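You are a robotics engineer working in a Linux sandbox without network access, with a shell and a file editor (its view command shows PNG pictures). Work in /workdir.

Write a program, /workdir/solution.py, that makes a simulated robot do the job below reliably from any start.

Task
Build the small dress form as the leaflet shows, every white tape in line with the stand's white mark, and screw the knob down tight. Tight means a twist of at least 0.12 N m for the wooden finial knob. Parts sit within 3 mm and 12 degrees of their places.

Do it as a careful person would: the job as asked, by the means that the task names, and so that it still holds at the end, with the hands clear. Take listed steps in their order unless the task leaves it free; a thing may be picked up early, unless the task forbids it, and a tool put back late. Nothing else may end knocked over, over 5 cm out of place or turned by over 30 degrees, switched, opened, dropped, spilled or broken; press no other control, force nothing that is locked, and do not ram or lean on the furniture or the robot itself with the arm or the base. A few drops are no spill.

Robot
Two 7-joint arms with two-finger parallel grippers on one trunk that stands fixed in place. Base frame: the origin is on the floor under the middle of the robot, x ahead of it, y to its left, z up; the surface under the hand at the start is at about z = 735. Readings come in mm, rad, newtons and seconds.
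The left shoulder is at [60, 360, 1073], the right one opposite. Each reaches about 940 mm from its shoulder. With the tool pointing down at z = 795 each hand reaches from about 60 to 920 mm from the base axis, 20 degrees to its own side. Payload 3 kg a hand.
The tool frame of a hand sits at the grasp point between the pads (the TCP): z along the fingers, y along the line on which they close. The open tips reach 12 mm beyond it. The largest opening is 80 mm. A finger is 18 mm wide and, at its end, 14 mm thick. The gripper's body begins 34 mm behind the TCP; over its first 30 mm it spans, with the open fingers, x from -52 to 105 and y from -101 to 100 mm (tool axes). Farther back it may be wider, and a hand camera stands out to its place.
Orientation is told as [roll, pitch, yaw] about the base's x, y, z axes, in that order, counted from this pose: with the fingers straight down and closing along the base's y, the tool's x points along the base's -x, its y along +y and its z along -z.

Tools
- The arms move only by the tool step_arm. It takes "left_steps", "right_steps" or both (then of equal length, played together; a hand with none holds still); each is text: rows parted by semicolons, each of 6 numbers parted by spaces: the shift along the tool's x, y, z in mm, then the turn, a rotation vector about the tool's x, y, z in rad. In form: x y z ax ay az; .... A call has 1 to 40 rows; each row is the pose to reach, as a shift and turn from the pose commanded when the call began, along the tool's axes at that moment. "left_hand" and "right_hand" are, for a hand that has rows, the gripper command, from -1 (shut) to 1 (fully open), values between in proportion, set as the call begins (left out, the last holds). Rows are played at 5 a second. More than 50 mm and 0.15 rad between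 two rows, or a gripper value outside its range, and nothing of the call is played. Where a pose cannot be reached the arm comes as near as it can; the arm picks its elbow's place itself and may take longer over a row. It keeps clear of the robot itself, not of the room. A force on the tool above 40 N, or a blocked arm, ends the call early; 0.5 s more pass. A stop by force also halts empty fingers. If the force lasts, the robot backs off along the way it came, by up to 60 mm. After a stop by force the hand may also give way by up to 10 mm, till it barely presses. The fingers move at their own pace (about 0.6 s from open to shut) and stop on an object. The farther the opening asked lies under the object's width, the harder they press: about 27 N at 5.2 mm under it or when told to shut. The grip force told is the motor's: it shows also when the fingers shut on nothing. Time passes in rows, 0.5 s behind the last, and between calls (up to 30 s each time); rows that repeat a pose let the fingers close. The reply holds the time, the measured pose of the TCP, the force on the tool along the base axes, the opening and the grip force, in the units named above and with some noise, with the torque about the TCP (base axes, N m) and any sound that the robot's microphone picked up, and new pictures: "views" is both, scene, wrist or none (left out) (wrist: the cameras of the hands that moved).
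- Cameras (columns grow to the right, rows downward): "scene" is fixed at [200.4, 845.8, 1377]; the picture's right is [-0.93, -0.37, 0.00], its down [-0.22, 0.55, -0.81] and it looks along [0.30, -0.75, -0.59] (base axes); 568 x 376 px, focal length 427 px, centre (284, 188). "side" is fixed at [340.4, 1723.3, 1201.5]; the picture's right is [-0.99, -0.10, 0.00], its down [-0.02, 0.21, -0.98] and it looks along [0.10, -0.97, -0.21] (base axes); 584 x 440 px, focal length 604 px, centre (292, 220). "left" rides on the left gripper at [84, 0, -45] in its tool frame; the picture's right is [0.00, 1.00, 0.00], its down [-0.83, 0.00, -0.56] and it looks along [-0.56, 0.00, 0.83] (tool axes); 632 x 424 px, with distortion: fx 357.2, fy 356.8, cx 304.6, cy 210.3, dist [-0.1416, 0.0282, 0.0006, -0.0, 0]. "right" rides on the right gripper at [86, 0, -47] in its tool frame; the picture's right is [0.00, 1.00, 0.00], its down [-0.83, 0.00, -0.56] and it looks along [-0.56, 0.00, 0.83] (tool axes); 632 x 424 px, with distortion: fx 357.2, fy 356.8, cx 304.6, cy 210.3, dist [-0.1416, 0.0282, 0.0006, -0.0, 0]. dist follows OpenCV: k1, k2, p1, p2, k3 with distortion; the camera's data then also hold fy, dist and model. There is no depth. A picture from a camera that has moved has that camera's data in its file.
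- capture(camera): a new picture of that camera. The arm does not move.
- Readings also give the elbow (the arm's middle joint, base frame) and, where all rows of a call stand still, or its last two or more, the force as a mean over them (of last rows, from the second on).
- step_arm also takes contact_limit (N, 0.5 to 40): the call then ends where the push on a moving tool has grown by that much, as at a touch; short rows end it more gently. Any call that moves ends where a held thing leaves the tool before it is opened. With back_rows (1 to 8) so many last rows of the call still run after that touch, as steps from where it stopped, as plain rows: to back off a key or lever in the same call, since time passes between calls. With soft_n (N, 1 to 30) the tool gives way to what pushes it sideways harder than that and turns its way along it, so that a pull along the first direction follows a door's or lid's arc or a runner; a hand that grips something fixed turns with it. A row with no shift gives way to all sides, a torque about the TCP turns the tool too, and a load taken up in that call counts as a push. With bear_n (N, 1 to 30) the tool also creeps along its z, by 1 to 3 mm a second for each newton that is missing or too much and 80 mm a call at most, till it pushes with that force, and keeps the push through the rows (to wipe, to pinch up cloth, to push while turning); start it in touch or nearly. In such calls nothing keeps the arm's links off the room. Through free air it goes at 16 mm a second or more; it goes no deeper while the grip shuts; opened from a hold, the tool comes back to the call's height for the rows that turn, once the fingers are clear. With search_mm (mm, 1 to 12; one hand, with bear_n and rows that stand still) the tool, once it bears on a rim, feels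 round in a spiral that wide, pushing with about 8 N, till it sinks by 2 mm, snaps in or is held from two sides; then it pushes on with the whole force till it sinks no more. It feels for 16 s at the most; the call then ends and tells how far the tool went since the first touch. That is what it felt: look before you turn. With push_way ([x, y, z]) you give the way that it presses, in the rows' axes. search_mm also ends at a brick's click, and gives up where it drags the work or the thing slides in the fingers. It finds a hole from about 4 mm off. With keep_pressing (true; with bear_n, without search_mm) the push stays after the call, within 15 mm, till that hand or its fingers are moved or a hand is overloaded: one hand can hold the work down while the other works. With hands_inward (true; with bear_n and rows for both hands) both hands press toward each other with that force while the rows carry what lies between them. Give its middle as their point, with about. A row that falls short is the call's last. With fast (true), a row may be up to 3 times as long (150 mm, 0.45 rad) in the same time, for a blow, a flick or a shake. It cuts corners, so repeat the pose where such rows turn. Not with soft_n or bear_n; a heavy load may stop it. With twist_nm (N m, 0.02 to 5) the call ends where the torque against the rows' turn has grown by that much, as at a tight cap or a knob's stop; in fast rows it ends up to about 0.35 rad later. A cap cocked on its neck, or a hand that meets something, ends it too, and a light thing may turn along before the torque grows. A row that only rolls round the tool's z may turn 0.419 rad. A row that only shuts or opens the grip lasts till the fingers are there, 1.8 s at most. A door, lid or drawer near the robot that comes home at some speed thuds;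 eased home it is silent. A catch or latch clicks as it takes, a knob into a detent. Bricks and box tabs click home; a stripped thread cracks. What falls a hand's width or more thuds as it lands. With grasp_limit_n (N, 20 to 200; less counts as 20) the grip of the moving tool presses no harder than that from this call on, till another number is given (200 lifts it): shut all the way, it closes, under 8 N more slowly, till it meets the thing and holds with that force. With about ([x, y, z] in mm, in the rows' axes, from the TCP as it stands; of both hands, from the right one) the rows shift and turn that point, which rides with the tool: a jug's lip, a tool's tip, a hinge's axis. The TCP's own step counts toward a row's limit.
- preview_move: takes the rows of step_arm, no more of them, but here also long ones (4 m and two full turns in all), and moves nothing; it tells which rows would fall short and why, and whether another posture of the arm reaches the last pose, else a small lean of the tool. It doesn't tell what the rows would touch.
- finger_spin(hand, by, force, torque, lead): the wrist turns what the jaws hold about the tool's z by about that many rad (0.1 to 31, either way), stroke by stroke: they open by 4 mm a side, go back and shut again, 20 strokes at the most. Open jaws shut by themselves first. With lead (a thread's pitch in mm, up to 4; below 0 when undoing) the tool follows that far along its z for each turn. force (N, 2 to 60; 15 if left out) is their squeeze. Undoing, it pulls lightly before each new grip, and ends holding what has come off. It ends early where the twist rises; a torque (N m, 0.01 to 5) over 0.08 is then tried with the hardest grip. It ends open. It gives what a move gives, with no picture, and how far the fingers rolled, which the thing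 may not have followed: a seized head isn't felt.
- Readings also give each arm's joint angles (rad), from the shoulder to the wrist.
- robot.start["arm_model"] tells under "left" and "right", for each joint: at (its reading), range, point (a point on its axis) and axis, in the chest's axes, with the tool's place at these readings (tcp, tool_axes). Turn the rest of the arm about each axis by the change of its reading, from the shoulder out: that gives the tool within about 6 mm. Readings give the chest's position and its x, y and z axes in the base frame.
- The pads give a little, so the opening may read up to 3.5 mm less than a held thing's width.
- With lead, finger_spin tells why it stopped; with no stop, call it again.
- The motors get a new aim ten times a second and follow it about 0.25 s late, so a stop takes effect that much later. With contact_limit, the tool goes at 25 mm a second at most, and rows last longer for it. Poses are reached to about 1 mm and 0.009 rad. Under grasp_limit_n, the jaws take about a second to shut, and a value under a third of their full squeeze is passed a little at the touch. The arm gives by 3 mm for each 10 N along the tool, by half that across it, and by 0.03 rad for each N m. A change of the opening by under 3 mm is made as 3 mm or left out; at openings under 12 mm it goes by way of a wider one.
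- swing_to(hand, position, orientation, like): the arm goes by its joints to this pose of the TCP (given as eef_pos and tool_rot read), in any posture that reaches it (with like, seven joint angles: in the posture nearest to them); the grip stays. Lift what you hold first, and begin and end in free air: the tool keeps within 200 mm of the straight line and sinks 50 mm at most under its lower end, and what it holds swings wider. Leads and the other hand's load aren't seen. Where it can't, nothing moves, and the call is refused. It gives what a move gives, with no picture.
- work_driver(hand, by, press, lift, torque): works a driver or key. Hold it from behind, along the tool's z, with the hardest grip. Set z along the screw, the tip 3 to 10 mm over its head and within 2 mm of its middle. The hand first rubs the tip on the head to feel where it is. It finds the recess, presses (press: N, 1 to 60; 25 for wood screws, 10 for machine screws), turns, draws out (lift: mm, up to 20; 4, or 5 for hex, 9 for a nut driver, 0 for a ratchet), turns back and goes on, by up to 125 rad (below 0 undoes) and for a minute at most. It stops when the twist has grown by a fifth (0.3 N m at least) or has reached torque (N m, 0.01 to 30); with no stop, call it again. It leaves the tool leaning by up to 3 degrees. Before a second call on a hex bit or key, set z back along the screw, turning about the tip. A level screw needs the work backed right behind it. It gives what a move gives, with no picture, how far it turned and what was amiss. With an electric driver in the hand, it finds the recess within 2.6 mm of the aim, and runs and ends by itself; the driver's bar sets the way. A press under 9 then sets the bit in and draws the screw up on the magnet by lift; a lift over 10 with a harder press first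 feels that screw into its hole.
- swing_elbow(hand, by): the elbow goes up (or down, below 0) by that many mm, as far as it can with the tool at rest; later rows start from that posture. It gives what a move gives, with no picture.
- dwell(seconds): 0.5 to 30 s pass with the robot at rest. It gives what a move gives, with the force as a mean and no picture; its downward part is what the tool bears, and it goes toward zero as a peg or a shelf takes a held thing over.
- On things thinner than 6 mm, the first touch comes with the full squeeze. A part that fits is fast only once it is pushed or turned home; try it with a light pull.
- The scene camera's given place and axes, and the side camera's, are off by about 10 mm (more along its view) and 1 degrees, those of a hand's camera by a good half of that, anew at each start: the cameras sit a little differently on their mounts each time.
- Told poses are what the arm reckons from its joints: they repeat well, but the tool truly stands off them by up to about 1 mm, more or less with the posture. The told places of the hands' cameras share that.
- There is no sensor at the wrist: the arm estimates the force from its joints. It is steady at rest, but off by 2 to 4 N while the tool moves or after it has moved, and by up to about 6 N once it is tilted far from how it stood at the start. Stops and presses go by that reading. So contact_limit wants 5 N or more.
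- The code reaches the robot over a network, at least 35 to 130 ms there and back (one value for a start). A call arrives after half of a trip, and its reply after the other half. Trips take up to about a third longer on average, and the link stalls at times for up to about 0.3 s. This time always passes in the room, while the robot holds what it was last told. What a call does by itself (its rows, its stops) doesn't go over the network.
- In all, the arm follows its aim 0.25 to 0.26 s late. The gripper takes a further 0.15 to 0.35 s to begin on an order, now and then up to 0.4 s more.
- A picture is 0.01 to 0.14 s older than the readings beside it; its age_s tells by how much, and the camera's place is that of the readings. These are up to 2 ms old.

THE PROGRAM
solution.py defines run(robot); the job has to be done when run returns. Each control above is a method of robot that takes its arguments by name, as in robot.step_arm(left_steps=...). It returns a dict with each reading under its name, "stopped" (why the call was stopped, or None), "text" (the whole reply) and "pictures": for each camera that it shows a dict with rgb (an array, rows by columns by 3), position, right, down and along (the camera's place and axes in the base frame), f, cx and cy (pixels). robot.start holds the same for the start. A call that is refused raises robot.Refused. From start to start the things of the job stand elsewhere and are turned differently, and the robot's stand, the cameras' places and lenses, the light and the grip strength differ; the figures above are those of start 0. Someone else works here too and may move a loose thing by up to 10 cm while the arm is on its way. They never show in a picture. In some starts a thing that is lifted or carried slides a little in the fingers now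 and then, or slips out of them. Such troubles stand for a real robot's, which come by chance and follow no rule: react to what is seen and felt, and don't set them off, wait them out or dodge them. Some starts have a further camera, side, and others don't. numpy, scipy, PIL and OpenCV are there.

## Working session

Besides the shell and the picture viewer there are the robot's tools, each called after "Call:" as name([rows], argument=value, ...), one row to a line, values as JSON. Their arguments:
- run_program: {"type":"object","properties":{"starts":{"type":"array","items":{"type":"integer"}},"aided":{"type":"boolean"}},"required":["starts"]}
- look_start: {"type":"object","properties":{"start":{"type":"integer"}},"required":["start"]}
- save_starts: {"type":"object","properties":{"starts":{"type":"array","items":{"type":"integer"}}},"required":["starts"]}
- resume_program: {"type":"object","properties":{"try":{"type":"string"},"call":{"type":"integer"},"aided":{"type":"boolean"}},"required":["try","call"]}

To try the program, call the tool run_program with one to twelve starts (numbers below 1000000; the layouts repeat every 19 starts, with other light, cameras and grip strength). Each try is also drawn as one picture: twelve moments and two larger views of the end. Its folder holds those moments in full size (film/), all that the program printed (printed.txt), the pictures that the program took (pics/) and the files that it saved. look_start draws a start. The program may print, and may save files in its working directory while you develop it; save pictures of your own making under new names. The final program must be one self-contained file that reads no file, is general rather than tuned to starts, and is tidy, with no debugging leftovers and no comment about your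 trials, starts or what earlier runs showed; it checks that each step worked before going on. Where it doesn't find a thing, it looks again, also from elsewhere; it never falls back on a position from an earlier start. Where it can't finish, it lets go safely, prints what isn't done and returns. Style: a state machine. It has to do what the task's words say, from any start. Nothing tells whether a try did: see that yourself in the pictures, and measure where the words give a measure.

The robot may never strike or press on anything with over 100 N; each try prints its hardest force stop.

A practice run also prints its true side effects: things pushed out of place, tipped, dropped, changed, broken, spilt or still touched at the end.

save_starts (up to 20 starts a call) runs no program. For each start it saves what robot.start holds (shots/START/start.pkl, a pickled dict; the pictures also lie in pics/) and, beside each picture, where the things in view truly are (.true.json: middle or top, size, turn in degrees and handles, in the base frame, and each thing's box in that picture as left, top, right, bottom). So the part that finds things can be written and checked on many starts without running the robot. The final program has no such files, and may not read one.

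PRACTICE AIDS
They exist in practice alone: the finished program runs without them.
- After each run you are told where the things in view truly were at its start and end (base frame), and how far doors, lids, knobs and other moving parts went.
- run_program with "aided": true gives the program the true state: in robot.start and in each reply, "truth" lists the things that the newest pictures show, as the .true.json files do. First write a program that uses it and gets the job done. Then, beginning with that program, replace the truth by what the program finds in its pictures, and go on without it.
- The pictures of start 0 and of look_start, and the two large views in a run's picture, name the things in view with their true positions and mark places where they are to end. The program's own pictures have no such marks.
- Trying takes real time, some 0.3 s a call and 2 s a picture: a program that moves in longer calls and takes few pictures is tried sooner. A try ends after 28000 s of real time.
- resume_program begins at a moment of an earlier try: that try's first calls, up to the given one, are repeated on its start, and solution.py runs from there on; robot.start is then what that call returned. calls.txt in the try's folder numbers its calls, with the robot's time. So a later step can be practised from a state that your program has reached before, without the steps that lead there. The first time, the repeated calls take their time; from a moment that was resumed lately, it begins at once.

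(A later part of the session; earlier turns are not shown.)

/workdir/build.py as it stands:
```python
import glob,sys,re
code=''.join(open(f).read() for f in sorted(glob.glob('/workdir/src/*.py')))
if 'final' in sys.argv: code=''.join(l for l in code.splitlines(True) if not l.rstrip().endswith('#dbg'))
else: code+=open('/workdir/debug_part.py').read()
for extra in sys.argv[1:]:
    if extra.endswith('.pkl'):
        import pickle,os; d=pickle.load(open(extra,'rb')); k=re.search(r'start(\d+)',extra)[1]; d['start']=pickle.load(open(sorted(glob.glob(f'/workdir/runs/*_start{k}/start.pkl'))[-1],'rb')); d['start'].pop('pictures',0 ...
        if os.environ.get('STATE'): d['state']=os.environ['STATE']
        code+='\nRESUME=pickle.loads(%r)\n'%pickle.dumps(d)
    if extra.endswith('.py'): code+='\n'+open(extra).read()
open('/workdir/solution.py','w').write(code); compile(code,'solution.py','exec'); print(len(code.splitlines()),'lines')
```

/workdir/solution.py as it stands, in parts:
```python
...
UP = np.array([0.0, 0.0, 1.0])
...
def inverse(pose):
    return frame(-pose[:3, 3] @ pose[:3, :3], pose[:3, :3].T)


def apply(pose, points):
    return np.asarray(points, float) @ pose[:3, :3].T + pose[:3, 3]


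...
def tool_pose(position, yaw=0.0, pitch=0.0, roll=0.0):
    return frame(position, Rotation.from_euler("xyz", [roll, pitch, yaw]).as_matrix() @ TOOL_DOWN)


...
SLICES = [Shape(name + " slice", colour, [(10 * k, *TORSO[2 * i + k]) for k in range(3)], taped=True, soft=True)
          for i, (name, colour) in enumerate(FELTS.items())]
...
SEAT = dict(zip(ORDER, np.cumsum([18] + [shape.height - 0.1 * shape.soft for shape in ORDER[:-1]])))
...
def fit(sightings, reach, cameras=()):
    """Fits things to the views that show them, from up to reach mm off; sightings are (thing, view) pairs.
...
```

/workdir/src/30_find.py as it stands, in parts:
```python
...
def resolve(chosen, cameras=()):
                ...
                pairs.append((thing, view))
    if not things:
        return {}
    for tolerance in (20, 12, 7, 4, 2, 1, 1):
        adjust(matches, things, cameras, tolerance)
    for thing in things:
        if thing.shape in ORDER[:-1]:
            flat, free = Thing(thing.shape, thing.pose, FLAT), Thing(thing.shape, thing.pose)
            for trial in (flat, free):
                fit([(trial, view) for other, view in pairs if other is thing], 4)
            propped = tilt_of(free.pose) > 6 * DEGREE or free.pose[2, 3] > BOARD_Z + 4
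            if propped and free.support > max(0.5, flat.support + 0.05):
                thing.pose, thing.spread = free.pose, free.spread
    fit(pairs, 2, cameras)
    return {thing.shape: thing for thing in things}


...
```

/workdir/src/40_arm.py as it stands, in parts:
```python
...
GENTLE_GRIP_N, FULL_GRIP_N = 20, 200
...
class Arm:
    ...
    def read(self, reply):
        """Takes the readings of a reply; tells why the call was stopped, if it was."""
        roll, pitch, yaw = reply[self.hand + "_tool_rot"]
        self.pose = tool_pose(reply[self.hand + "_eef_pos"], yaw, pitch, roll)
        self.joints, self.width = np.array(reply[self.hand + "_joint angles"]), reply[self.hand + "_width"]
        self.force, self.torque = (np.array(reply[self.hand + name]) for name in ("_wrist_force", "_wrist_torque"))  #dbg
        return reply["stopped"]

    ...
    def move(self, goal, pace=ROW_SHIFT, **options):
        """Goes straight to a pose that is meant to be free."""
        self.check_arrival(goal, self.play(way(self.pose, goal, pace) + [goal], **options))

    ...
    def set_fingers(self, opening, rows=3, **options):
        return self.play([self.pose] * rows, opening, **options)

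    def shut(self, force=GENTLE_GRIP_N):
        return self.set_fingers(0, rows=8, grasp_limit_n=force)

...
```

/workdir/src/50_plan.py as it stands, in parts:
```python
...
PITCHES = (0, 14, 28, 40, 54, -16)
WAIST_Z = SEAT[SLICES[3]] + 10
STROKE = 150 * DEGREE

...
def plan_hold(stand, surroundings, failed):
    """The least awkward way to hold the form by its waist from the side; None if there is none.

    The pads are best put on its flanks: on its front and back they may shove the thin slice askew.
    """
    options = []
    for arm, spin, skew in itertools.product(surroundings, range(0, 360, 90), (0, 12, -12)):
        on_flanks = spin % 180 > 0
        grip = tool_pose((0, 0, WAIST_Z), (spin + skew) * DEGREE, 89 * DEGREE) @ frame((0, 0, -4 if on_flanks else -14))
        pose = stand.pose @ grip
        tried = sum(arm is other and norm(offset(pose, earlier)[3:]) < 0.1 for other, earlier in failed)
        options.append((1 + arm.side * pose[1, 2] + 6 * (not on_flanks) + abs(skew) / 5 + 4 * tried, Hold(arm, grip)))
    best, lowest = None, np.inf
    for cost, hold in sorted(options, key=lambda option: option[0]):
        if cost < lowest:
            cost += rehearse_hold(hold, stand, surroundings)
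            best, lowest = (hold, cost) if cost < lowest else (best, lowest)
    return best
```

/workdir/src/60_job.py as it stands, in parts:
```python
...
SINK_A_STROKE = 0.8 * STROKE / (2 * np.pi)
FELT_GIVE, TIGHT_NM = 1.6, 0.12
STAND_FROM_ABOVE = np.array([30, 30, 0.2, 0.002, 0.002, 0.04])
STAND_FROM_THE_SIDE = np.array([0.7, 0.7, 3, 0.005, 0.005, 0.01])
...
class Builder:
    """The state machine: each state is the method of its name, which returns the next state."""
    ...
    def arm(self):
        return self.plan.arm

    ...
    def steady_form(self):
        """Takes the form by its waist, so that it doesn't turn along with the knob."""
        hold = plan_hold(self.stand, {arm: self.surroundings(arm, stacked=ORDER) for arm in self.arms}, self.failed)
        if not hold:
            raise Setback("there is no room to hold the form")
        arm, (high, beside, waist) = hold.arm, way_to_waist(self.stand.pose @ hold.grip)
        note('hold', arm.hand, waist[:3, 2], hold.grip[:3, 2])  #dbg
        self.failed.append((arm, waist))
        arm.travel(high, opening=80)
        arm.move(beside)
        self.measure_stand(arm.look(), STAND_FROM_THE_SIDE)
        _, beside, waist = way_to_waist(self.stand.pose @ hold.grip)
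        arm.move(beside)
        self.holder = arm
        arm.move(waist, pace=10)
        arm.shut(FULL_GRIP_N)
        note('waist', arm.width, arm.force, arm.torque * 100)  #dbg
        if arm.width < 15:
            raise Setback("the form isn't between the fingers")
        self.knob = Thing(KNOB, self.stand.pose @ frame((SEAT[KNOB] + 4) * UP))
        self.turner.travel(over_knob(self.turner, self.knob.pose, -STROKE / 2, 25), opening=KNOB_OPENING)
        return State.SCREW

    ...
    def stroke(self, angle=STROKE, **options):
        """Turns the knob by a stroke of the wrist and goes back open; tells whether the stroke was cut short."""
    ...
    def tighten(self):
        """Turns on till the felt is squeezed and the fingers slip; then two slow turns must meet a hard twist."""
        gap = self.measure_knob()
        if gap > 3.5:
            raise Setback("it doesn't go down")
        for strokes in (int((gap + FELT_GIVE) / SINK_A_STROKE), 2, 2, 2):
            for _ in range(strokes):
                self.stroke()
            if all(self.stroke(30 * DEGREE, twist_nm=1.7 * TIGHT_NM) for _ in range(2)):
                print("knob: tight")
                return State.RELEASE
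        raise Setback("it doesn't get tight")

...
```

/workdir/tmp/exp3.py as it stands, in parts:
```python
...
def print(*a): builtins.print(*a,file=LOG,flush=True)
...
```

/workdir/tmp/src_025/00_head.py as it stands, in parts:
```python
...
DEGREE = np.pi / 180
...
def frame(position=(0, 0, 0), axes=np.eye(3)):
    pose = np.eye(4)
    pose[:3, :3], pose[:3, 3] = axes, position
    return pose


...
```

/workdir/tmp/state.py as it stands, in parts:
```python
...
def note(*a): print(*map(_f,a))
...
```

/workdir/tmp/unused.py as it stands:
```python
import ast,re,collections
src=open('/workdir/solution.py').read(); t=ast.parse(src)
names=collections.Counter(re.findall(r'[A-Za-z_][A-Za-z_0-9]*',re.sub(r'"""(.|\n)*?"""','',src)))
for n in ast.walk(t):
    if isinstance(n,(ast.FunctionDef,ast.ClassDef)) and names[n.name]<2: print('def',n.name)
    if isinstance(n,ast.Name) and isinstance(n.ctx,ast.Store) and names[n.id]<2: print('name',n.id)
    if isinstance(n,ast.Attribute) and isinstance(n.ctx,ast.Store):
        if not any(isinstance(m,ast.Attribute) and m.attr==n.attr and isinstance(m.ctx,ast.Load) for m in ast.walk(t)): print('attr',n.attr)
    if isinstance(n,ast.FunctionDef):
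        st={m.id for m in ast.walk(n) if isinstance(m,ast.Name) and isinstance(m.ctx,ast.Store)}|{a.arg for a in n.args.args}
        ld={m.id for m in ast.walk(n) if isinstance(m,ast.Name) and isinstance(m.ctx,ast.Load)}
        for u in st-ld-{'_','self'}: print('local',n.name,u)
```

View /workdir/runs/047_start1012/pics/390_right.png

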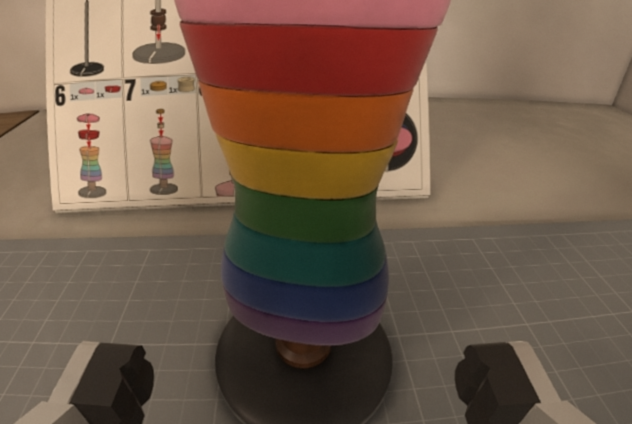

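```bash
cd /workdir && cat > tmp/x_hold2.py <<'EOF'

class Chain:
    def __init__(self,*a): pass
def run(robot):
    b=Builder(robot); arm=b.holder=b.arms[1]
    def state():
        t={x['name']:x for x in robot.capture(camera='scene')['truth']}
        s=t['iron dress form stand']; a=np.radians(s['yaw']); R=np.array([[np.cos(a),np.sin(a)],[-np.sin(a),np.cos(a)]])
        g=t['green felt slice']; k=t['wooden finial knob']
        return 'green %s yaw %d stand %s %s t%s knob %s %s'%((R@(np.array(g['centre'][:2])-s['centre'][:2])).round(1),g['yaw']-s['yaw'],s['centre'][:2],s['yaw'],s['tilt'],k['centre'][2],k['yaw'])
    arm.set_fingers(70,rows=5); print('open',state())
    arm.set_fingers(OPENING,rows=8); r=robot.dwell(seconds=0.5); print('hold',r['right_width'],r['right_gripper_force'],state())
    for k in range(11):
        b.stroke(); print(k,state())
    print([b.stroke(30 * DEGREE, twist_nm=1.7 * TIGHT_NM) for _ in range(2)],state())
    arm.set_fingers(80,rows=5); print('open',state())
OPENING=55
EOF
python build.py final tmp/x_hold2.py
```

```text
1859 lines
```

Call:
resume_program(try="047_start1012", call=408, aided=true)

```text
start 1012: the program ran to its end; ended at 851 s after 71 calls; force stops 0; side effects: none; picture: runs/052_start1012/film.png
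truly, at the start (base frame, mm): iron dress form stand middle [471.0, 108.0, 869.0], turned 75.0 degrees; turned column middle [298.0, 151.0, 761.0], turned 15.0 degrees; purple felt slice middle [405.0, -205.0, 751.0], turned 114.0 degrees; blue felt slice middle [548.0, 428.0, 751.0], turned 142.0 degrees; teal felt slice middle [273.0, -259.0, 751.0], turned 68.0 degrees; green felt slice middle [547.0, 318.0, 751.0], turned 123.0 degrees; yellow felt slice middle [448.0, -93.0, 751.0], turned 67.0 degrees; orange felt slice middle [390.0, 284.0, 751.0], turned 6.0 degrees; red felt slice middle [268.0, 267.0, 751.0], turned -75.0 degrees; pink felt slice middle [639.0, -372.0, 746.0], turned 110.0 degrees; cream felt neck middle [274.0, 88.0, 749.0], turned 83.0 degrees; brass neck cap middle [276.0, 387.0, 746.0], turned -76.0 degrees; wooden finial knob middle [261.0, -66.0, 756.0], turned -70.0 degrees; dress form leaflet middle [756.0, 168.0, 868.0], turned -89.0 degrees; dress form project board middle [425.0, 22.0, 738.0], turned -90.0 degrees
truly, at the end (base frame, mm): iron dress form stand middle [471.0, 106.0, 869.0], turned 50.0 degrees; turned column middle [471.0, 106.0, 779.0], turned -91.0 degrees; purple felt slice middle [470.0, 107.0, 809.0], turned 52.0 degrees; blue felt slice middle [470.0, 107.0, 829.0], turned 51.0 degrees; teal felt slice middle [470.0, 107.0, 849.0], turned 51.0 degrees; green felt slice middle [471.0, 106.0, 869.0], turned 55.0 degrees; yellow felt slice middle [474.0, 104.0, 889.0], turned 54.0 degrees; orange felt slice middle [475.0, 103.0, 909.0], turned 54.0 degrees; red felt slice middle [475.0, 103.0, 929.0], turned 53.0 degrees; pink felt slice middle [472.0, 105.0, 950.0], turned 53.0 degrees; cream felt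 neck middle [470.0, 106.0, 969.0], turned 27.0 degrees; brass neck cap middle [471.0, 106.0, 982.0], turned 4.0 degrees; wooden finial knob middle [471.0, 106.0, 1003.0], turned -174.0 degrees; dress form project board middle [425.0, 21.0, 738.0], turned -90.0 degrees; dress form leaflet middle [756.0, 168.0, 868.0], turned -89.0 degrees
open green [-0.7 -1.2] yaw -1 stand [470.0, 106.0] 75.0 t0 knob 1004.0 -3.0
hold 56.4 5.4 green [ 0.3 -1. ] yaw -1 stand [470.0, 106.0] 75.0 t0 knob 1004.0 -3.0
0 green [ 0.3 -1. ] yaw -1 stand [470.0, 106.0] 75.0 t0 knob 1004.0 -154.0
1 green [ 0.3 -1. ] yaw -1 stand [470.0, 106.0] 75.0 t0 knob 1004.0 57.0
2 green [ 0.3 -1. ] yaw -1 stand [470.0, 106.0] 75.0 t0 knob 1003.0 -94.0
3 green [ 0.3 -1. ] yaw -1 stand [470.0, 106.0] 75.0 t0 knob 1003.0 116.0
4 green [ 0.3 -1. ] yaw -1 stand [470.0, 106.0] 75.0 t0 knob 1003.0 -34.0
5 green [ 0.3 -0.9] yaw 1 stand [470.0, 106.0] 70.0 t0 knob 1002.0 -155.0
6 green [0. 0.] yaw 4 stand [471.0, 105.0] 64.0 t0 knob 1002.0 -162.0
7 green [-0.9 -0.5] yaw 5 stand [471.0, 106.0] 60.0 t0 knob 1002.0 -166.0
8 green [ 0.6 -0.8] yaw 6 stand [471.0, 106.0] 55.0 t0 knob 1002.0 -170.0
9 green [0. 0.] yaw 6 stand [471.0, 106.0] 52.0 t0 knob 1002.0 -173.0
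10 green [0. 0.] yaw 6 stand [471.0, 106.0] 50.0 t0 knob 1002.0 -176.0
[True, True] green [0. 0.] yaw 5 stand [471.0, 106.0] 50.0 t0 knob 1002.0 -174.0
open green [0. 0.] yaw 5 stand [471.0, 106.0] 50.0 t0 knob 1003.0 -174.0
```

```bash
cd /workdir && sed -i 's/^OPENING=55/OPENING=51.5/' tmp/x_hold2.py && python build.py final tmp/x_hold2.py
```

```text
1859 lines
```

Call:
resume_program(try="047_start1012", call=408, aided=true)

```text
start 1012: the program ran to its end; ended at 852 s after 71 calls; force stops 0; side effects: none; picture: runs/053_start1012/film.png
truly, at the start (base frame, mm): iron dress form stand middle [471.0, 108.0, 869.0], turned 75.0 degrees; turned column middle [298.0, 151.0, 761.0], turned 15.0 degrees; purple felt slice middle [405.0, -205.0, 751.0], turned 114.0 degrees; blue felt slice middle [548.0, 428.0, 751.0], turned 142.0 degrees; teal felt slice middle [273.0, -259.0, 751.0], turned 68.0 degrees; green felt slice middle [547.0, 318.0, 751.0], turned 123.0 degrees; yellow felt slice middle [448.0, -93.0, 751.0], turned 67.0 degrees; orange felt slice middle [390.0, 284.0, 751.0], turned 6.0 degrees; red felt slice middle [268.0, 267.0, 751.0], turned -75.0 degrees; pink felt slice middle [639.0, -372.0, 746.0], turned 110.0 degrees; cream felt neck middle [274.0, 88.0, 749.0], turned 83.0 degrees; brass neck cap middle [276.0, 387.0, 746.0], turned -76.0 degrees; wooden finial knob middle [261.0, -66.0, 756.0], turned -70.0 degrees; dress form leaflet middle [756.0, 168.0, 868.0], turned -89.0 degrees; dress form project board middle [425.0, 22.0, 738.0], turned -90.0 degrees
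truly, at the end (base frame, mm): iron dress form stand middle [470.0, 106.0, 869.0], turned 68.0 degrees; turned column middle [471.0, 105.0, 779.0], turned -73.0 degrees; purple felt slice middle [469.0, 106.0, 809.0], turned 71.0 degrees; blue felt slice middle [469.0, 106.0, 829.0], turned 71.0 degrees; teal felt slice middle [469.0, 106.0, 849.0], turned 71.0 degrees; green felt slice middle [471.0, 106.0, 869.0], turned 70.0 degrees; yellow felt slice middle [474.0, 105.0, 889.0], turned 70.0 degrees; orange felt slice middle [475.0, 104.0, 909.0], turned 70.0 degrees; red felt slice middle [475.0, 104.0, 929.0], turned 70.0 degrees; pink felt slice middle [472.0, 105.0, 950.0], turned 69.0 degrees; cream felt neck middle [470.0, 106.0, 969.0], turned 44.0 degrees; brass neck cap middle [470.0, 106.0, 982.0], turned 21.0 degrees; wooden finial knob middle [470.0, 106.0, 1003.0], turned -144.0 degrees; dress form project board middle [425.0, 21.0, 738.0], turned -90.0 degrees; dress form leaflet middle [756.0, 168.0, 868.0], turned -89.0 degrees
open green [-0.7 -1.2] yaw -1 stand [470.0, 106.0] 75.0 t0 knob 1004.0 -3.0
hold 54.3 11.7 green [ 0.3 -1. ] yaw -1 stand [470.0, 106.0] 75.0 t0 knob 1004.0 -3.0
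0 green [ 0.3 -1. ] yaw -1 stand [470.0, 106.0] 75.0 t0 knob 1004.0 -153.0
1 green [ 0.3 -1. ] yaw -1 stand [470.0, 106.0] 75.0 t0 knob 1004.0 57.0
2 green [ 0.3 -1. ] yaw -1 stand [470.0, 106.0] 75.0 t0 knob 1003.0 -94.0
3 green [ 0.3 -1. ] yaw -1 stand [470.0, 106.0] 75.0 t0 knob 1003.0 116.0
4 green [ 0.3 -1. ] yaw -1 stand [470.0, 106.0] 75.0 t0 knob 1003.0 -34.0
5 green [0. 0.] yaw 2 stand [471.0, 106.0] 72.0 t0 knob 1002.0 -143.0
6 green [0. 0.] yaw 2 stand [471.0, 106.0] 71.0 t0 knob 1002.0 -144.0
7 green [0. 0.] yaw 4 stand [471.0, 106.0] 69.0 t0 knob 1002.0 -145.0
8 green [0. 0.] yaw 3 stand [471.0, 106.0] 69.0 t0 knob 1002.0 -146.0
9 green [0. 0.] yaw 4 stand [471.0, 106.0] 68.0 t0 knob 1002.0 -147.0
10 green [ 0.4 -0.9] yaw 2 stand [470.0, 106.0] 69.0 t0 knob 1002.0 -146.0
[True, True] green [ 0.4 -0.9] yaw 2 stand [470.0, 106.0] 68.0 t0 knob 1002.0 -144.0
open green [ 0.4 -0.9] yaw 2 stand [470.0, 106.0] 68.0 t0 knob 1003.0 -144.0
```

```bash
cd /workdir && python - <<'EOF'
s=open('tmp/x_hold2.py').read()
s=s[:s.index("    for k in range(11):")]+'''    for k in range(4): b.stroke()
    print('4 strokes',state()); base=arm.pose; rng=np.random.default_rng(2)
    for k in range(14):
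        d=rng.uniform(-1,1,3)*[2,1.2,2]
        arm.set_fingers(66,rows=4); arm.move(base@frame(d)); arm.shut(FULL_GRIP_N)
        if k in (4,9): b.stroke()
        print(d.round(1),arm.width,state())
    arm.set_fingers(80,rows=5); print('open',state())
OPENING=51.5
'''
open('tmp/x_hold3.py','w').write(s)
EOF
python build.py final tmp/x_hold3.py; grep -h " knob knob" runs/04[16]*/log.txt | awk '{for(i=1;i<=NF;i++) if($i=="gap") printf "%s ", $(i+1)}'
```

```text
1863 lines
6.34 1.86 5.66 1.91 6.01 1.64 0.01 -0.10 6.50 1.92 4.91 2.23 5.28 1.50 4.71 1.67 5.32 1.56 5.64 1.49 5.60 1.49 5.11 1.68 5.63 1.45 5.95 1.53 5.46 1.83 6.14 1.32 
```

Call:
resume_program(try="047_start1012", call=408, aided=true)

```text
start 1012: the program ran to its end; ended at 867 s after 88 calls; force stops 0; side effects: none; picture: runs/054_start1012/film.png
truly, at the start (base frame, mm): iron dress form stand middle [471.0, 108.0, 869.0], turned 75.0 degrees; turned column middle [298.0, 151.0, 761.0], turned 15.0 degrees; purple felt slice middle [405.0, -205.0, 751.0], turned 114.0 degrees; blue felt slice middle [548.0, 428.0, 751.0], turned 142.0 degrees; teal felt slice middle [273.0, -259.0, 751.0], turned 68.0 degrees; green felt slice middle [547.0, 318.0, 751.0], turned 123.0 degrees; yellow felt slice middle [448.0, -93.0, 751.0], turned 67.0 degrees; orange felt slice middle [390.0, 284.0, 751.0], turned 6.0 degrees; red felt slice middle [268.0, 267.0, 751.0], turned -75.0 degrees; pink felt slice middle [639.0, -372.0, 746.0], turned 110.0 degrees; cream felt neck middle [274.0, 88.0, 749.0], turned 83.0 degrees; brass neck cap middle [276.0, 387.0, 746.0], turned -76.0 degrees; wooden finial knob middle [261.0, -66.0, 756.0], turned -70.0 degrees; dress form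 leaflet middle [756.0, 168.0, 868.0], turned -89.0 degrees; dress form project board middle [425.0, 22.0, 738.0], turned -90.0 degrees
truly, at the end (base frame, mm): iron dress form stand middle [470.0, 106.0, 869.0], turned 73.0 degrees; turned column middle [470.0, 106.0, 779.0], turned -68.0 degrees; purple felt slice middle [469.0, 107.0, 809.0], turned 73.0 degrees; blue felt slice middle [468.0, 107.0, 829.0], turned 73.0 degrees; teal felt slice middle [469.0, 106.0, 849.0], turned 73.0 degrees; green felt slice middle [470.0, 106.0, 869.0], turned 73.0 degrees; yellow felt slice middle [473.0, 106.0, 889.0], turned 72.0 degrees; orange felt slice middle [474.0, 105.0, 909.0], turned 72.0 degrees; red felt slice middle [474.0, 105.0, 929.0], turned 71.0 degrees; pink felt slice middle [471.0, 106.0, 950.0], turned 71.0 degrees; cream felt neck middle [469.0, 107.0, 969.0], turned 45.0 degrees; brass neck cap middle [470.0, 107.0, 982.0], turned 27.0 degrees; wooden finial knob middle [470.0, 106.0, 1003.0], turned -110.0 degrees; dress form project board middle [425.0, 21.0, 738.0], turned -90.0 degrees; dress form leaflet middle [756.0, 168.0, 868.0], turned -89.0 degrees
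open green [-0.7 -1.2] yaw -1 stand [470.0, 106.0] 75.0 t0 knob 1004.0 -3.0
hold 54.3 11.7 green [ 0.3 -1. ] yaw -1 stand [470.0, 106.0] 75.0 t0 knob 1004.0 -3.0
4 strokes green [ 0.3 -1. ] yaw -1 stand [470.0, 106.0] 75.0 t0 knob 1003.0 115.0
[-1.  -0.5  1.3] 54.6 green [ 2.2 -0.4] yaw -1 stand [470.0, 106.0] 75.0 t0 knob 1003.0 115.0
[-1.6  0.2  0.9] 51.2 green [ 0.3 -1. ] yaw -1 stand [470.0, 106.0] 75.0 t0 knob 1003.0 115.0
[-1.2 -1.1 -0.9] 51.5 green [ 1.2 -0.7] yaw -1 stand [470.0, 106.0] 75.0 t0 knob 1003.0 115.0
[ 0.6  0.1 -1.4] 51.5 green [ 0.3 -1. ] yaw -1 stand [470.0, 106.0] 75.0 t0 knob 1003.0 115.0
[-0.3  0.4 -0.3] 51.7 green [ 0.3 -1. ] yaw -1 stand [470.0, 106.0] 75.0 t0 knob 1003.0 -33.0
[0.5 1.1 0.7] 51.2 green [-0.7 -1.2] yaw -1 stand [470.0, 106.0] 74.0 t0 knob 1003.0 -34.0
[-0.4 -0.8 -0.6] 51.5 green [ 0.3 -1. ] yaw -1 stand [470.0, 106.0] 74.0 t0 knob 1003.0 -34.0
[0.  0.9 1.1] 51.5 green [-0.7 -1.2] yaw 0 stand [470.0, 106.0] 74.0 t0 knob 1003.0 -34.0
[-0.7  1.  -0.1] 51.5 green [-1.9 -0.6] yaw -1 stand [470.0, 106.0] 74.0 t0 knob 1003.0 -33.0
[ 0.8 -0.9 -1.6] 51.2 green [1.  0.3] yaw 1 stand [470.0, 107.0] 73.0 t0 knob 1002.0 -110.0
[-1.2  0.9  0.7] 51.5 green [0. 0.] yaw 0 stand [470.0, 106.0] 73.0 t0 knob 1003.0 -110.0
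[ 1.4  0.3 -0.4] 51.2 green [-1.  -0.3] yaw -1 stand [469.0, 105.0] 73.0 t1 knob 1003.0 -110.0
[0.1 0.2 1.4] 51.2 green [0. 0.] yaw 0 stand [470.0, 106.0] 73.0 t0 knob 1003.0 -110.0
[-0.2  0.9  0.5] 51.2 green [0. 0.] yaw 0 stand [470.0, 106.0] 73.0 t0 knob 1003.0 -110.0
open green [0. 0.] yaw 0 stand [470.0, 106.0] 73.0 t0 knob 1003.0 -110.0
```

```bash
cd /workdir && python - <<'EOF'
p='src/60_job.py'; s=open(p).read()
s=s.replace('''FELT_GIVE, TIGHT_NM = 1.6, 0.12
''','''TIGHT_NM = 0.12
WAIST_SQUEEZE = 11.0
''')
s=s.replace('''        """Takes the form by its waist, so that it doesn't turn along with the knob."""
''','''        """Takes the form by its waist, so that it doesn't turn along with the knob.

        The grip is light, as a hard one may squeeze a slice out of line for as long as the knob doesn't clamp it.
        """
''')
s=s.replace('''        arm.shut(FULL_GRIP_N)
        note('waist', arm.width, arm.force, arm.torque * 100)  #dbg
        if arm.width < 15:
''','''        opening = np.ptp(apply(inverse(hold.grip), WAIST.points + SEAT[WAIST] * UP)[:, 1]) - WAIST_SQUEEZE
        arm.set_fingers(opening, rows=8)
        note('waist', arm.width, 'asked', opening, arm.force, arm.torque * 100)  #dbg
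        if arm.width < opening + 0.8:
''')
s=s.replace('''        """Turns on till the felt is squeezed and the fingers slip; then two slow turns must meet a hard twist."""
''','''        """Clamps the form, holds it hard and turns on till the fingers slip; two slow turns must then meet a twist."""
''')
s=s.replace('''        for strokes in (int((gap + FELT_GIVE) / SINK_A_STROKE), 2, 2, 2):
''','''        for _ in range(int(gap / SINK_A_STROKE) + 2):
            self.stroke()
        self.holder.shut(FULL_GRIP_N)
        for strokes in (3, 2, 2, 2):
''')
open(p,'w').write(s)
p='src/50_plan.py'; s=open(p).read()
s=s.replace('''WAIST_Z = SEAT[SLICES[3]] + 10
''','''WAIST = SLICES[3]
''')
s=s.replace('''        grip = tool_pose((0, 0, WAIST_Z), (spin + skew) * DEGREE, 89 * DEGREE) @ frame((0, 0, -4 if on_flanks else -14))
''','''        grip = tool_pose((SEAT[WAIST] + WAIST.height / 2) * UP, (spin + skew) * DEGREE, 89 * DEGREE)
        grip = grip @ frame((0, 0, -4 if on_flanks else -14))
''')
open(p,'w').write(s)
p='src/30_find.py'; s=open(p).read()
s=s.replace('''            for trial in (flat, free):
                fit([(trial, view) for''','''            for option in (flat, free):
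                fit([(option, view) for''')
open(p,'w').write(s)
EOF
python build.py final; awk 'length>120 {print FILENAME": "FNR}' solution.py; python tmp/unused.py | grep -v "^def"; grep -n "WAIST" solution.py; python build.py
```

```text
1850 lines
1105:WAIST = SLICES[3]
1294:        grip = tool_pose((SEAT[WAIST] + WAIST.height / 2) * UP, (spin + skew) * DEGREE, 89 * DEGREE)
1342:WAIST_SQUEEZE = 11.0
1728:        opening = np.ptp(apply(inverse(hold.grip), WAIST.points + SEAT[WAIST] * UP)[:, 1]) - WAIST_SQUEEZE
1947 lines
```

Call:
run_program(starts=[142,143,144,145,146,147,148,149], aided=true)

```text
start 142: the program ran to its end; ended at 886 s after 495 calls; force stops 0; side effects: none; picture: runs/055_start142/film.png
truly, at the start (base frame, mm): iron dress form stand middle [470.0, 40.0, 869.0], turned -90.0 degrees; turned column middle [304.0, -15.0, 761.0], turned -158.0 degrees; purple felt slice middle [475.0, -188.0, 751.0], turned 64.0 degrees; blue felt slice middle [472.0, 401.0, 751.0], turned -74.0 degrees; teal felt slice middle [337.0, -323.0, 751.0], turned -33.0 degrees; green felt slice middle [543.0, 172.0, 751.0], turned -125.0 degrees; yellow felt slice middle [283.0, -224.0, 751.0], turned -134.0 degrees; orange felt slice middle [306.0, 258.0, 751.0], turned 84.0 degrees; red felt slice middle [303.0, 406.0, 751.0], turned -21.0 degrees; pink felt slice middle [595.0, -173.0, 752.0], turned -33.0 degrees; cream felt neck middle [299.0, 56.0, 749.0], turned -134.0 degrees; brass neck cap middle [388.0, 204.0, 746.0], turned 77.0 degrees; wooden finial knob middle [283.0, 109.0, 756.0], turned 127.0 degrees; dress form leaflet middle [723.0, 137.0, 868.0], turned -90.0 degrees
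truly, at the end (base frame, mm): iron dress form stand middle [469.0, 42.0, 869.0], turned -91.0 degrees; turned column middle [469.0, 41.0, 779.0], turned 2.0 degrees; purple felt slice middle [470.0, 41.0, 809.0], turned -92.0 degrees; blue felt slice middle [470.0, 42.0, 829.0], turned -92.0 degrees; teal felt slice middle [470.0, 41.0, 849.0], turned -94.0 degrees; green felt slice middle [468.0, 42.0, 869.0], turned -90.0 degrees; yellow felt slice middle [465.0, 42.0, 889.0], turned -90.0 degrees; orange felt slice middle [464.0, 42.0, 909.0], turned -91.0 degrees; red felt slice middle [464.0, 42.0, 929.0], turned -92.0 degrees; pink felt slice middle [467.0, 42.0, 950.0], turned -92.0 degrees; cream felt neck middle [469.0, 42.0, 969.0], turned 153.0 degrees; brass neck cap middle [469.0, 42.0, 982.0], turned 83.0 degrees; wooden finial knob middle [469.0, 42.0, 1003.0], turned -72.0 degrees
teal slice: it was set aside to be taken anew
green slice: it was set aside to be taken anew
red slice: it was set aside to be taken anew
pink slice: it was set aside to be taken anew
column: on the stand
purple slice: on the stand
blue slice: on the stand
teal slice: on the stand
green slice: on the stand
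yellow slice: on the stand
orange slice: on the stand
red slice: it was set aside to be taken anew
red slice: on the stand
pink slice: on the stand
neck: on the stand
neck cap: on the stand
knob: on the stand
knob: tight
The dress form is built.

start 143: the program ran to its end; ended at 1050 s after 571 calls; force stops 0; side effects: none; picture: runs/055_start143/film.png
truly, at the start (base frame, mm): iron dress form stand middle [578.0, -181.0, 869.0], turned 167.0 degrees; turned column middle [415.0, -301.0, 761.0], turned 51.0 degrees; purple felt slice middle [536.0, -653.0, 751.0], turned 175.0 degrees; blue felt slice middle [411.0, -200.0, 751.0], turned -76.0 degrees; teal felt slice middle [488.0, -374.0, 751.0], turned -9.0 degrees; green felt slice middle [727.0, -172.0, 751.0], turned -113.0 degrees; yellow felt slice middle [424.0, -736.0, 751.0], turned 157.0 degrees; orange felt slice middle [622.0, 92.0, 751.0], turned 171.0 degrees; red felt slice middle [485.0, 111.0, 751.0], turned 119.0 degrees; pink felt slice middle [739.0, -547.0, 752.0], turned -148.0 degrees; cream felt neck middle [606.0, -750.0, 749.0], turned -126.0 degrees; brass neck cap middle [447.0, -90.0, 746.0], turned -49.0 degrees; wooden finial knob middle [486.0, -32.0, 756.0], turned -78.0 degrees; dress form project board middle [573.0, -315.0, 738.0], turned -90.0 degrees
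truly, at the end (base frame, mm): iron dress form stand middle [578.0, -181.0, 869.0], turned 167.0 degrees; turned column middle [577.0, -181.0, 779.0], turned -138.0 degrees; purple felt slice middle [577.0, -182.0, 809.0], turned 166.0 degrees; blue felt slice middle [578.0, -182.0, 829.0], turned 168.0 degrees; teal felt slice middle [577.0, -181.0, 849.0], turned 167.0 degrees; green felt slice middle [578.0, -180.0, 868.0], turned 169.0 degrees; yellow felt slice middle [578.0, -177.0, 888.0], turned 167.0 degrees; orange felt slice middle [578.0, -176.0, 908.0], turned 167.0 degrees; red felt slice middle [579.0, -176.0, 928.0], turned 167.0 degrees; pink felt slice middle [578.0, -179.0, 949.0], turned 167.0 degrees; cream felt neck middle [578.0, -181.0, 968.0], turned -124.0 degrees; brass neck cap middle [578.0, -180.0, 982.0], turned 30.0 degrees; wooden finial knob middle [527.0, -242.0, 755.0], turned 177.0 degrees
green slice: it was set aside to be taken anew
column: on the stand
purple slice: on the stand
blue slice: on the stand
teal slice: on the stand
green slice: the left arm didn't get where it should: stopped (left hand): the held thing left the tool; the commanded pose is now the measured one
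green slice: on the stand
yellow slice: on the stand
orange slice: on the stand
red slice: on the stand
pink slice: on the stand
neck: the right arm didn't get where it should: stopped (right hand): the held thing left the tool; the commanded pose is now the measured one
neck: on the stand
neck cap: on the stand
knob: it doesn't show in its place
knob: there is no room to take it
knob: there is no room to take it
knob: there is no room to take it
knob: there is no room to take it
knob: there is no room to take it
knob: there is no room to take it
Not done, as there is no room to take it. Not in place: knob

start 144: the program ran to its end; ended at 794 s after 434 calls; force stops 0; side effects: none; picture: runs/055_start144/film.png
truly, at the start (base frame, mm): iron dress form stand middle [503.0, -22.0, 869.0], turned 114.0 degrees; turned column middle [316.0, 175.0, 761.0], turned -61.0 degrees; purple felt slice middle [443.0, -285.0, 751.0], turned -88.0 degrees; blue felt slice middle [554.0, 390.0, 751.0], turned 5.0 degrees; teal felt slice middle [370.0, 57.0, 751.0], turned 110.0 degrees; green felt slice middle [561.0, 207.0, 751.0], turned -60.0 degrees; yellow felt slice middle [330.0, -368.0, 751.0], turned 5.0 degrees; orange felt slice middle [430.0, 151.0, 751.0], turned -166.0 degrees; red felt slice middle [407.0, 306.0, 751.0], turned 172.0 degrees; pink felt slice middle [656.0, -85.0, 752.0], turned 147.0 degrees; cream felt neck middle [287.0, -134.0, 746.0], turned -104.0 degrees; brass neck cap middle [504.0, 290.0, 746.0], turned -120.0 degrees; wooden finial knob middle [515.0, -188.0, 756.0], turned -52.0 degrees; dress form leaflet middle [844.0, 204.0, 868.0], turned -82.0 degrees; dress form project board middle [480.0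, -33.0, 738.0], turned -91.0 degrees
truly, at the end (base frame, mm): iron dress form stand middle [503.0, -22.0, 869.0], turned 111.0 degrees; turned column middle [503.0, -22.0, 779.0], turned 15.0 degrees; purple felt slice middle [502.0, -22.0, 809.0], turned 109.0 degrees; blue felt slice middle [501.0, -22.0, 829.0], turned 111.0 degrees; teal felt slice middle [502.0, -22.0, 849.0], turned 111.0 degrees; green felt slice middle [503.0, -21.0, 869.0], turned 111.0 degrees; yellow felt slice middle [506.0, -21.0, 889.0], turned 111.0 degrees; orange felt slice middle [508.0, -20.0, 909.0], turned 111.0 degrees; red felt slice middle [508.0, -20.0, 929.0], turned 111.0 degrees; pink felt slice middle [505.0, -21.0, 950.0], turned 111.0 degrees; cream felt neck middle [503.0, -22.0, 969.0], turned -33.0 degrees; brass neck cap middle [503.0, -22.0, 982.0], turned -88.0 degrees; wooden finial knob middle [503.0, -22.0, 1003.0], turned -121.0 degrees
green slice: it was set aside to be taken anew
column: on the stand
purple slice: on the stand
blue slice: on the stand
teal slice: on the stand
green slice: on the stand
yellow slice: on the stand
orange slice: on the stand
red slice: on the stand
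pink slice: on the stand
neck: on the stand
neck cap: on the stand
knob: on the stand
knob: tight
The dress form is built.

start 145: the program ran to its end; ended at 750 s after 410 calls; force stops 0; side effects: none; picture: runs/055_start145/film.png
truly, at the start (base frame, mm): iron dress form stand middle [484.0, 86.0, 869.0], turned -178.0 degrees; turned column middle [468.0, -38.0, 761.0], turned 72.0 degrees; purple felt slice middle [511.0, -124.0, 751.0], turned -65.0 degrees; blue felt slice middle [458.0, 470.0, 751.0], turned 93.0 degrees; teal felt slice middle [373.0, -141.0, 751.0], turned 57.0 degrees; green felt slice middle [624.0, 14.0, 751.0], turned -49.0 degrees; yellow felt slice middle [347.0, -244.0, 751.0], turned -147.0 degrees; orange felt slice middle [421.0, 360.0, 751.0], turned -11.0 degrees; red felt slice middle [327.0, 112.0, 751.0], turned -9.0 degrees; pink felt slice middle [611.0, -243.0, 752.0], turned -83.0 degrees; cream felt neck middle [487.0, -303.0, 749.0], turned 166.0 degrees; brass neck cap middle [340.0, 212.0, 746.0], turned 167.0 degrees; wooden finial knob middle [458.0, 204.0, 756.0], turned -24.0 degrees; dress form project board middle [477.0, 52.0, 738.0], turned -90.0 degrees; dress form leaflet middle [853.0, 202.0, 868.0], turned -74.0 degrees
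truly, at the end (base frame, mm): iron dress form stand middle [483.0, 87.0, 869.0], turned 177.0 degrees; turned column middle [484.0, 87.0, 779.0], turned 57.0 degrees; purple felt slice middle [483.0, 85.0, 809.0], turned 178.0 degrees; blue felt slice middle [483.0, 85.0, 829.0], turned 178.0 degrees; teal felt slice middle [483.0, 86.0, 849.0], turned 178.0 degrees; green felt slice middle [483.0, 87.0, 869.0], turned 178.0 degrees; yellow felt slice middle [484.0, 90.0, 889.0], turned 178.0 degrees; orange felt slice middle [483.0, 92.0, 909.0], turned 178.0 degrees; red felt slice middle [483.0, 92.0, 929.0], turned 178.0 degrees; pink felt slice middle [483.0, 88.0, 950.0], turned 178.0 degrees; cream felt neck middle [483.0, 87.0, 969.0], turned -120.0 degrees; brass neck cap middle [483.0, 87.0, 982.0], turned 31.0 degrees; wooden finial knob middle [483.0, 87.0, 1003.0], turned -103.0 degrees
column: on the stand
purple slice: on the stand
blue slice: on the stand
teal slice: on the stand
green slice: on the stand
yellow slice: on the stand
orange slice: on the stand
red slice: on the stand
pink slice: on the stand
neck: on the stand
neck cap: on the stand
knob: on the stand
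knob: tight
The dress form is built.

start 146: the program ran to its end; ended at 780 s after 428 calls; force stops 0; side effects: none; picture: runs/055_start146/film.png
truly, at the start (base frame, mm): iron dress form stand middle [504.0, -40.0, 869.0], turned -141.0 degrees; turned column middle [364.0, 126.0, 761.0], turned 77.0 degrees; purple felt slice middle [324.0, -349.0, 751.0], turned -54.0 degrees; blue felt slice middle [483.0, 357.0, 751.0], turned -148.0 degrees; teal felt slice middle [383.0, -250.0, 751.0], turned -173.0 degrees; green felt slice middle [607.0, 226.0, 751.0], turned 145.0 degrees; yellow felt slice middle [410.0, -483.0, 751.0], turned 138.0 degrees; orange felt slice middle [338.0, 349.0, 751.0], turned -122.0 degrees; red felt slice middle [325.0, 35.0, 751.0], turned 5.0 degrees; pink felt slice middle [650.0, -336.0, 752.0], turned 65.0 degrees; cream felt neck middle [500.0, -228.0, 749.0], turned -105.0 degrees; brass neck cap middle [570.0, 333.0, 746.0], turned 0.0 degrees; wooden finial knob middle [399.0, 193.0, 756.0], turned -128.0 degrees; dress form leaflet middle [793.0, 136.0, 868.0], turned -84.0 degrees; dress form project board middle [475.0, -60.0, 738.0], turned -90.0 degrees
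truly, at the end (base frame, mm): iron dress form stand middle [504.0, -41.0, 869.0], turned -145.0 degrees; turned column middle [504.0, -40.0, 779.0], turned 92.0 degrees; purple felt slice middle [505.0, -41.0, 809.0], turned -144.0 degrees; blue felt slice middle [505.0, -41.0, 829.0], turned -144.0 degrees; teal felt slice middle [504.0, -41.0, 849.0], turned -144.0 degrees; green felt slice middle [504.0, -40.0, 869.0], turned -143.0 degrees; yellow felt slice middle [502.0, -38.0, 889.0], turned -142.0 degrees; orange felt slice middle [501.0, -37.0, 909.0], turned -143.0 degrees; red felt slice middle [501.0, -37.0, 929.0], turned -143.0 degrees; pink felt slice middle [503.0, -39.0, 950.0], turned -144.0 degrees; cream felt neck middle [504.0, -41.0, 969.0], turned -148.0 degrees; brass neck cap middle [504.0, -41.0, 982.0], turned -90.0 degrees; wooden finial knob middle [504.0, -41.0, 1003.0], turned -146.0 degrees
green slice: it was set aside to be taken anew
column: on the stand
purple slice: on the stand
blue slice: on the stand
teal slice: on the stand
green slice: on the stand
yellow slice: on the stand
orange slice: on the stand
red slice: on the stand
pink slice: on the stand
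neck: on the stand
neck cap: on the stand
knob: on the stand
knob: tight
The dress form is built.

start 147: the program ran to its end; ended at 860 s after 470 calls; force stops 0; side effects: none; picture: runs/055_start147/film.png
truly, at the start (base frame, mm): iron dress form stand middle [572.0, -145.0, 869.0], turned 93.0 degrees; turned column middle [360.0, 32.0, 761.0], turned -106.0 degrees; purple felt slice middle [426.0, -264.0, 751.0], turned 170.0 degrees; blue felt slice middle [629.0, 394.0, 751.0], turned 33.0 degrees; teal felt slice middle [419.0, -160.0, 751.0], turned 159.0 degrees; green felt slice middle [667.0, 45.0, 751.0], turned -166.0 degrees; yellow felt slice middle [634.0, -395.0, 751.0], turned 127.0 degrees; orange felt slice middle [499.0, -23.0, 751.0], turned -115.0 degrees; red felt slice middle [545.0, 256.0, 751.0], turned 130.0 degrees; pink felt slice middle [712.0, -168.0, 751.0], turned 127.0 degrees; cream felt neck middle [546.0, 85.0, 749.0], turned 18.0 degrees; brass neck cap middle [440.0, 213.0, 746.0], turned 6.0 degrees; wooden finial knob middle [391.0, 209.0, 756.0], turned 140.0 degrees; dress form leaflet middle [844.0, 113.0, 868.0], turned -88.0 degrees; dress form project board middle [525.0, -10.0, 738.0], turned -90.0 degrees
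truly, at the end (base frame, mm): iron dress form stand middle [571.0, -145.0, 869.0], turned 90.0 degrees; turned column middle [572.0, -145.0, 779.0], turned -171.0 degrees; purple felt slice middle [570.0, -145.0, 809.0], turned 90.0 degrees; blue felt slice middle [570.0, -145.0, 829.0], turned 90.0 degrees; teal felt slice middle [570.0, -145.0, 849.0], turned 90.0 degrees; green felt slice middle [572.0, -145.0, 869.0], turned 90.0 degrees; yellow felt slice middle [575.0, -145.0, 889.0], turned 92.0 degrees; orange felt slice middle [577.0, -145.0, 909.0], turned 91.0 degrees; red felt slice middle [577.0, -145.0, 929.0], turned 91.0 degrees; pink felt slice middle [573.0, -145.0, 950.0], turned 90.0 degrees; cream felt neck middle [571.0, -145.0, 969.0], turned 51.0 degrees; brass neck cap middle [571.0, -145.0, 982.0], turned -114.0 degrees; wooden finial knob middle [571.0, -145.0, 1003.0], turned 50.0 degrees
green slice: it was set aside to be taken anew
pink slice: it was set aside to be taken anew
column: on the stand
purple slice: on the stand
blue slice: it isn't where it was
blue slice: on the stand
teal slice: on the stand
green slice: on the stand
yellow slice: on the stand
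orange slice: on the stand
red slice: on the stand
pink slice: on the stand
neck: on the stand
neck cap: on the stand
knob: on the stand
knob: tight
The dress form is built.

start 148: the program ran to its end; ended at 768 s after 429 calls; force stops 0; side effects: none; picture: runs/055_start148/film.png
truly, at the start (base frame, mm): iron dress form stand middle [469.0, -37.0, 869.0], turned -75.0 degrees; turned column middle [428.0, 174.0, 761.0], turned 119.0 degrees; purple felt slice middle [494.0, -236.0, 751.0], turned 66.0 degrees; blue felt slice middle [510.0, 401.0, 751.0], turned -93.0 degrees; teal felt slice middle [396.0, -272.0, 751.0], turned -84.0 degrees; green felt slice middle [644.0, -43.0, 751.0], turned 177.0 degrees; yellow felt slice middle [409.0, -449.0, 751.0], turned -22.0 degrees; orange felt slice middle [348.0, 144.0, 751.0], turned 3.0 degrees; red felt slice middle [337.0, 311.0, 751.0], turned 2.0 degrees; pink felt slice middle [593.0, -299.0, 752.0], turned 109.0 degrees; cream felt neck middle [523.0, -452.0, 749.0], turned -87.0 degrees; brass neck cap middle [508.0, 129.0, 746.0], turned 83.0 degrees; wooden finial knob middle [318.0, -92.0, 756.0], turned -1.0 degrees; dress form project board middle [482.0, -22.0, 738.0], turned -89.0 degrees; dress form leaflet middle [837.0, 187.0, 868.0], turned -85.0 degrees
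truly, at the end (base frame, mm): iron dress form stand middle [470.0, -37.0, 869.0], turned -79.0 degrees; turned column middle [470.0, -37.0, 779.0], turned 39.0 degrees; purple felt slice middle [471.0, -37.0, 809.0], turned -79.0 degrees; blue felt slice middle [471.0, -36.0, 829.0], turned -80.0 degrees; teal felt slice middle [471.0, -37.0, 849.0], turned -80.0 degrees; green felt slice middle [469.0, -37.0, 869.0], turned -79.0 degrees; yellow felt slice middle [467.0, -38.0, 889.0], turned -78.0 degrees; orange felt slice middle [465.0, -38.0, 909.0], turned -79.0 degrees; red felt slice middle [465.0, -38.0, 929.0], turned -79.0 degrees; pink felt slice middle [469.0, -37.0, 950.0], turned -79.0 degrees; cream felt neck middle [470.0, -37.0, 969.0], turned -82.0 degrees; brass neck cap middle [470.0, -37.0, 982.0], turned 8.0 degrees; wooden finial knob middle [470.0, -37.0, 1003.0], turned 126.0 degrees
column: on the stand
purple slice: on the stand
blue slice: on the stand
teal slice: on the stand
green slice: on the stand
yellow slice: on the stand
orange slice: on the stand
red slice: on the stand
pink slice: on the stand
neck: on the stand
neck cap: it isn't where it was
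neck cap: on the stand
knob: on the stand
knob: tight
The dress form is built.

start 149: the program ran to its end; ended at 819 s after 466 calls; force stops 0; side effects: none; picture: runs/055_start149/film.png
truly, at the start (base frame, mm): iron dress form stand middle [524.0, -34.0, 869.0], turned 171.0 degrees; turned column middle [327.0, -192.0, 761.0], turned 156.0 degrees; purple felt slice middle [435.0, -245.0, 751.0], turned -119.0 degrees; blue felt slice middle [573.0, 409.0, 751.0], turned -35.0 degrees; teal felt slice middle [343.0, -71.0, 751.0], turned 124.0 degrees; green felt slice middle [529.0, 71.0, 751.0], turned -10.0 degrees; yellow felt slice middle [343.0, -454.0, 750.0], turned 43.0 degrees; orange felt slice middle [416.0, 177.0, 751.0], turned -159.0 degrees; red felt slice middle [406.0, 406.0, 751.0], turned 36.0 degrees; pink felt slice middle [633.0, -343.0, 752.0], turned -28.0 degrees; cream felt neck middle [467.0, -379.0, 749.0], turned -72.0 degrees; brass neck cap middle [504.0, 145.0, 746.0], turned 14.0 degrees; wooden finial knob middle [308.0, -332.0, 756.0], turned -155.0 degrees; dress form project board middle [475.0, -10.0, 738.0], turned -90.0 degrees; dress form leaflet middle [805.0, 114.0, 868.0], turned -91.0 degrees
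truly, at the end (base frame, mm): iron dress form stand middle [523.0, -34.0, 869.0], turned 169.0 degrees; turned column middle [523.0, -33.0, 779.0], turned -43.0 degrees; purple felt slice middle [523.0, -35.0, 809.0], turned 169.0 degrees; blue felt slice middle [523.0, -35.0, 829.0], turned 169.0 degrees; teal felt slice middle [523.0, -34.0, 849.0], turned 169.0 degrees; green felt slice middle [523.0, -33.0, 869.0], turned 170.0 degrees; yellow felt slice middle [524.0, -30.0, 889.0], turned 170.0 degrees; orange felt slice middle [524.0, -29.0, 909.0], turned 171.0 degrees; red felt slice middle [524.0, -29.0, 929.0], turned 170.0 degrees; pink felt slice middle [523.0, -32.0, 950.0], turned 170.0 degrees; cream felt neck middle [523.0, -33.0, 969.0], turned -85.0 degrees; brass neck cap middle [523.0, -34.0, 982.0], turned -70.0 degrees; wooden finial knob middle [523.0, -34.0, 1003.0], turned -162.0 degrees
green slice: it was set aside to be taken anew
column: it isn't where it was
column: on the stand
purple slice: on the stand
blue slice: on the stand
teal slice: on the stand
green slice: on the stand
yellow slice: on the stand
orange slice: on the stand
red slice: on the stand
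pink slice: on the stand
neck: on the stand
neck cap: on the stand
knob: on the stand
knob: tight
The dress form is built.
```

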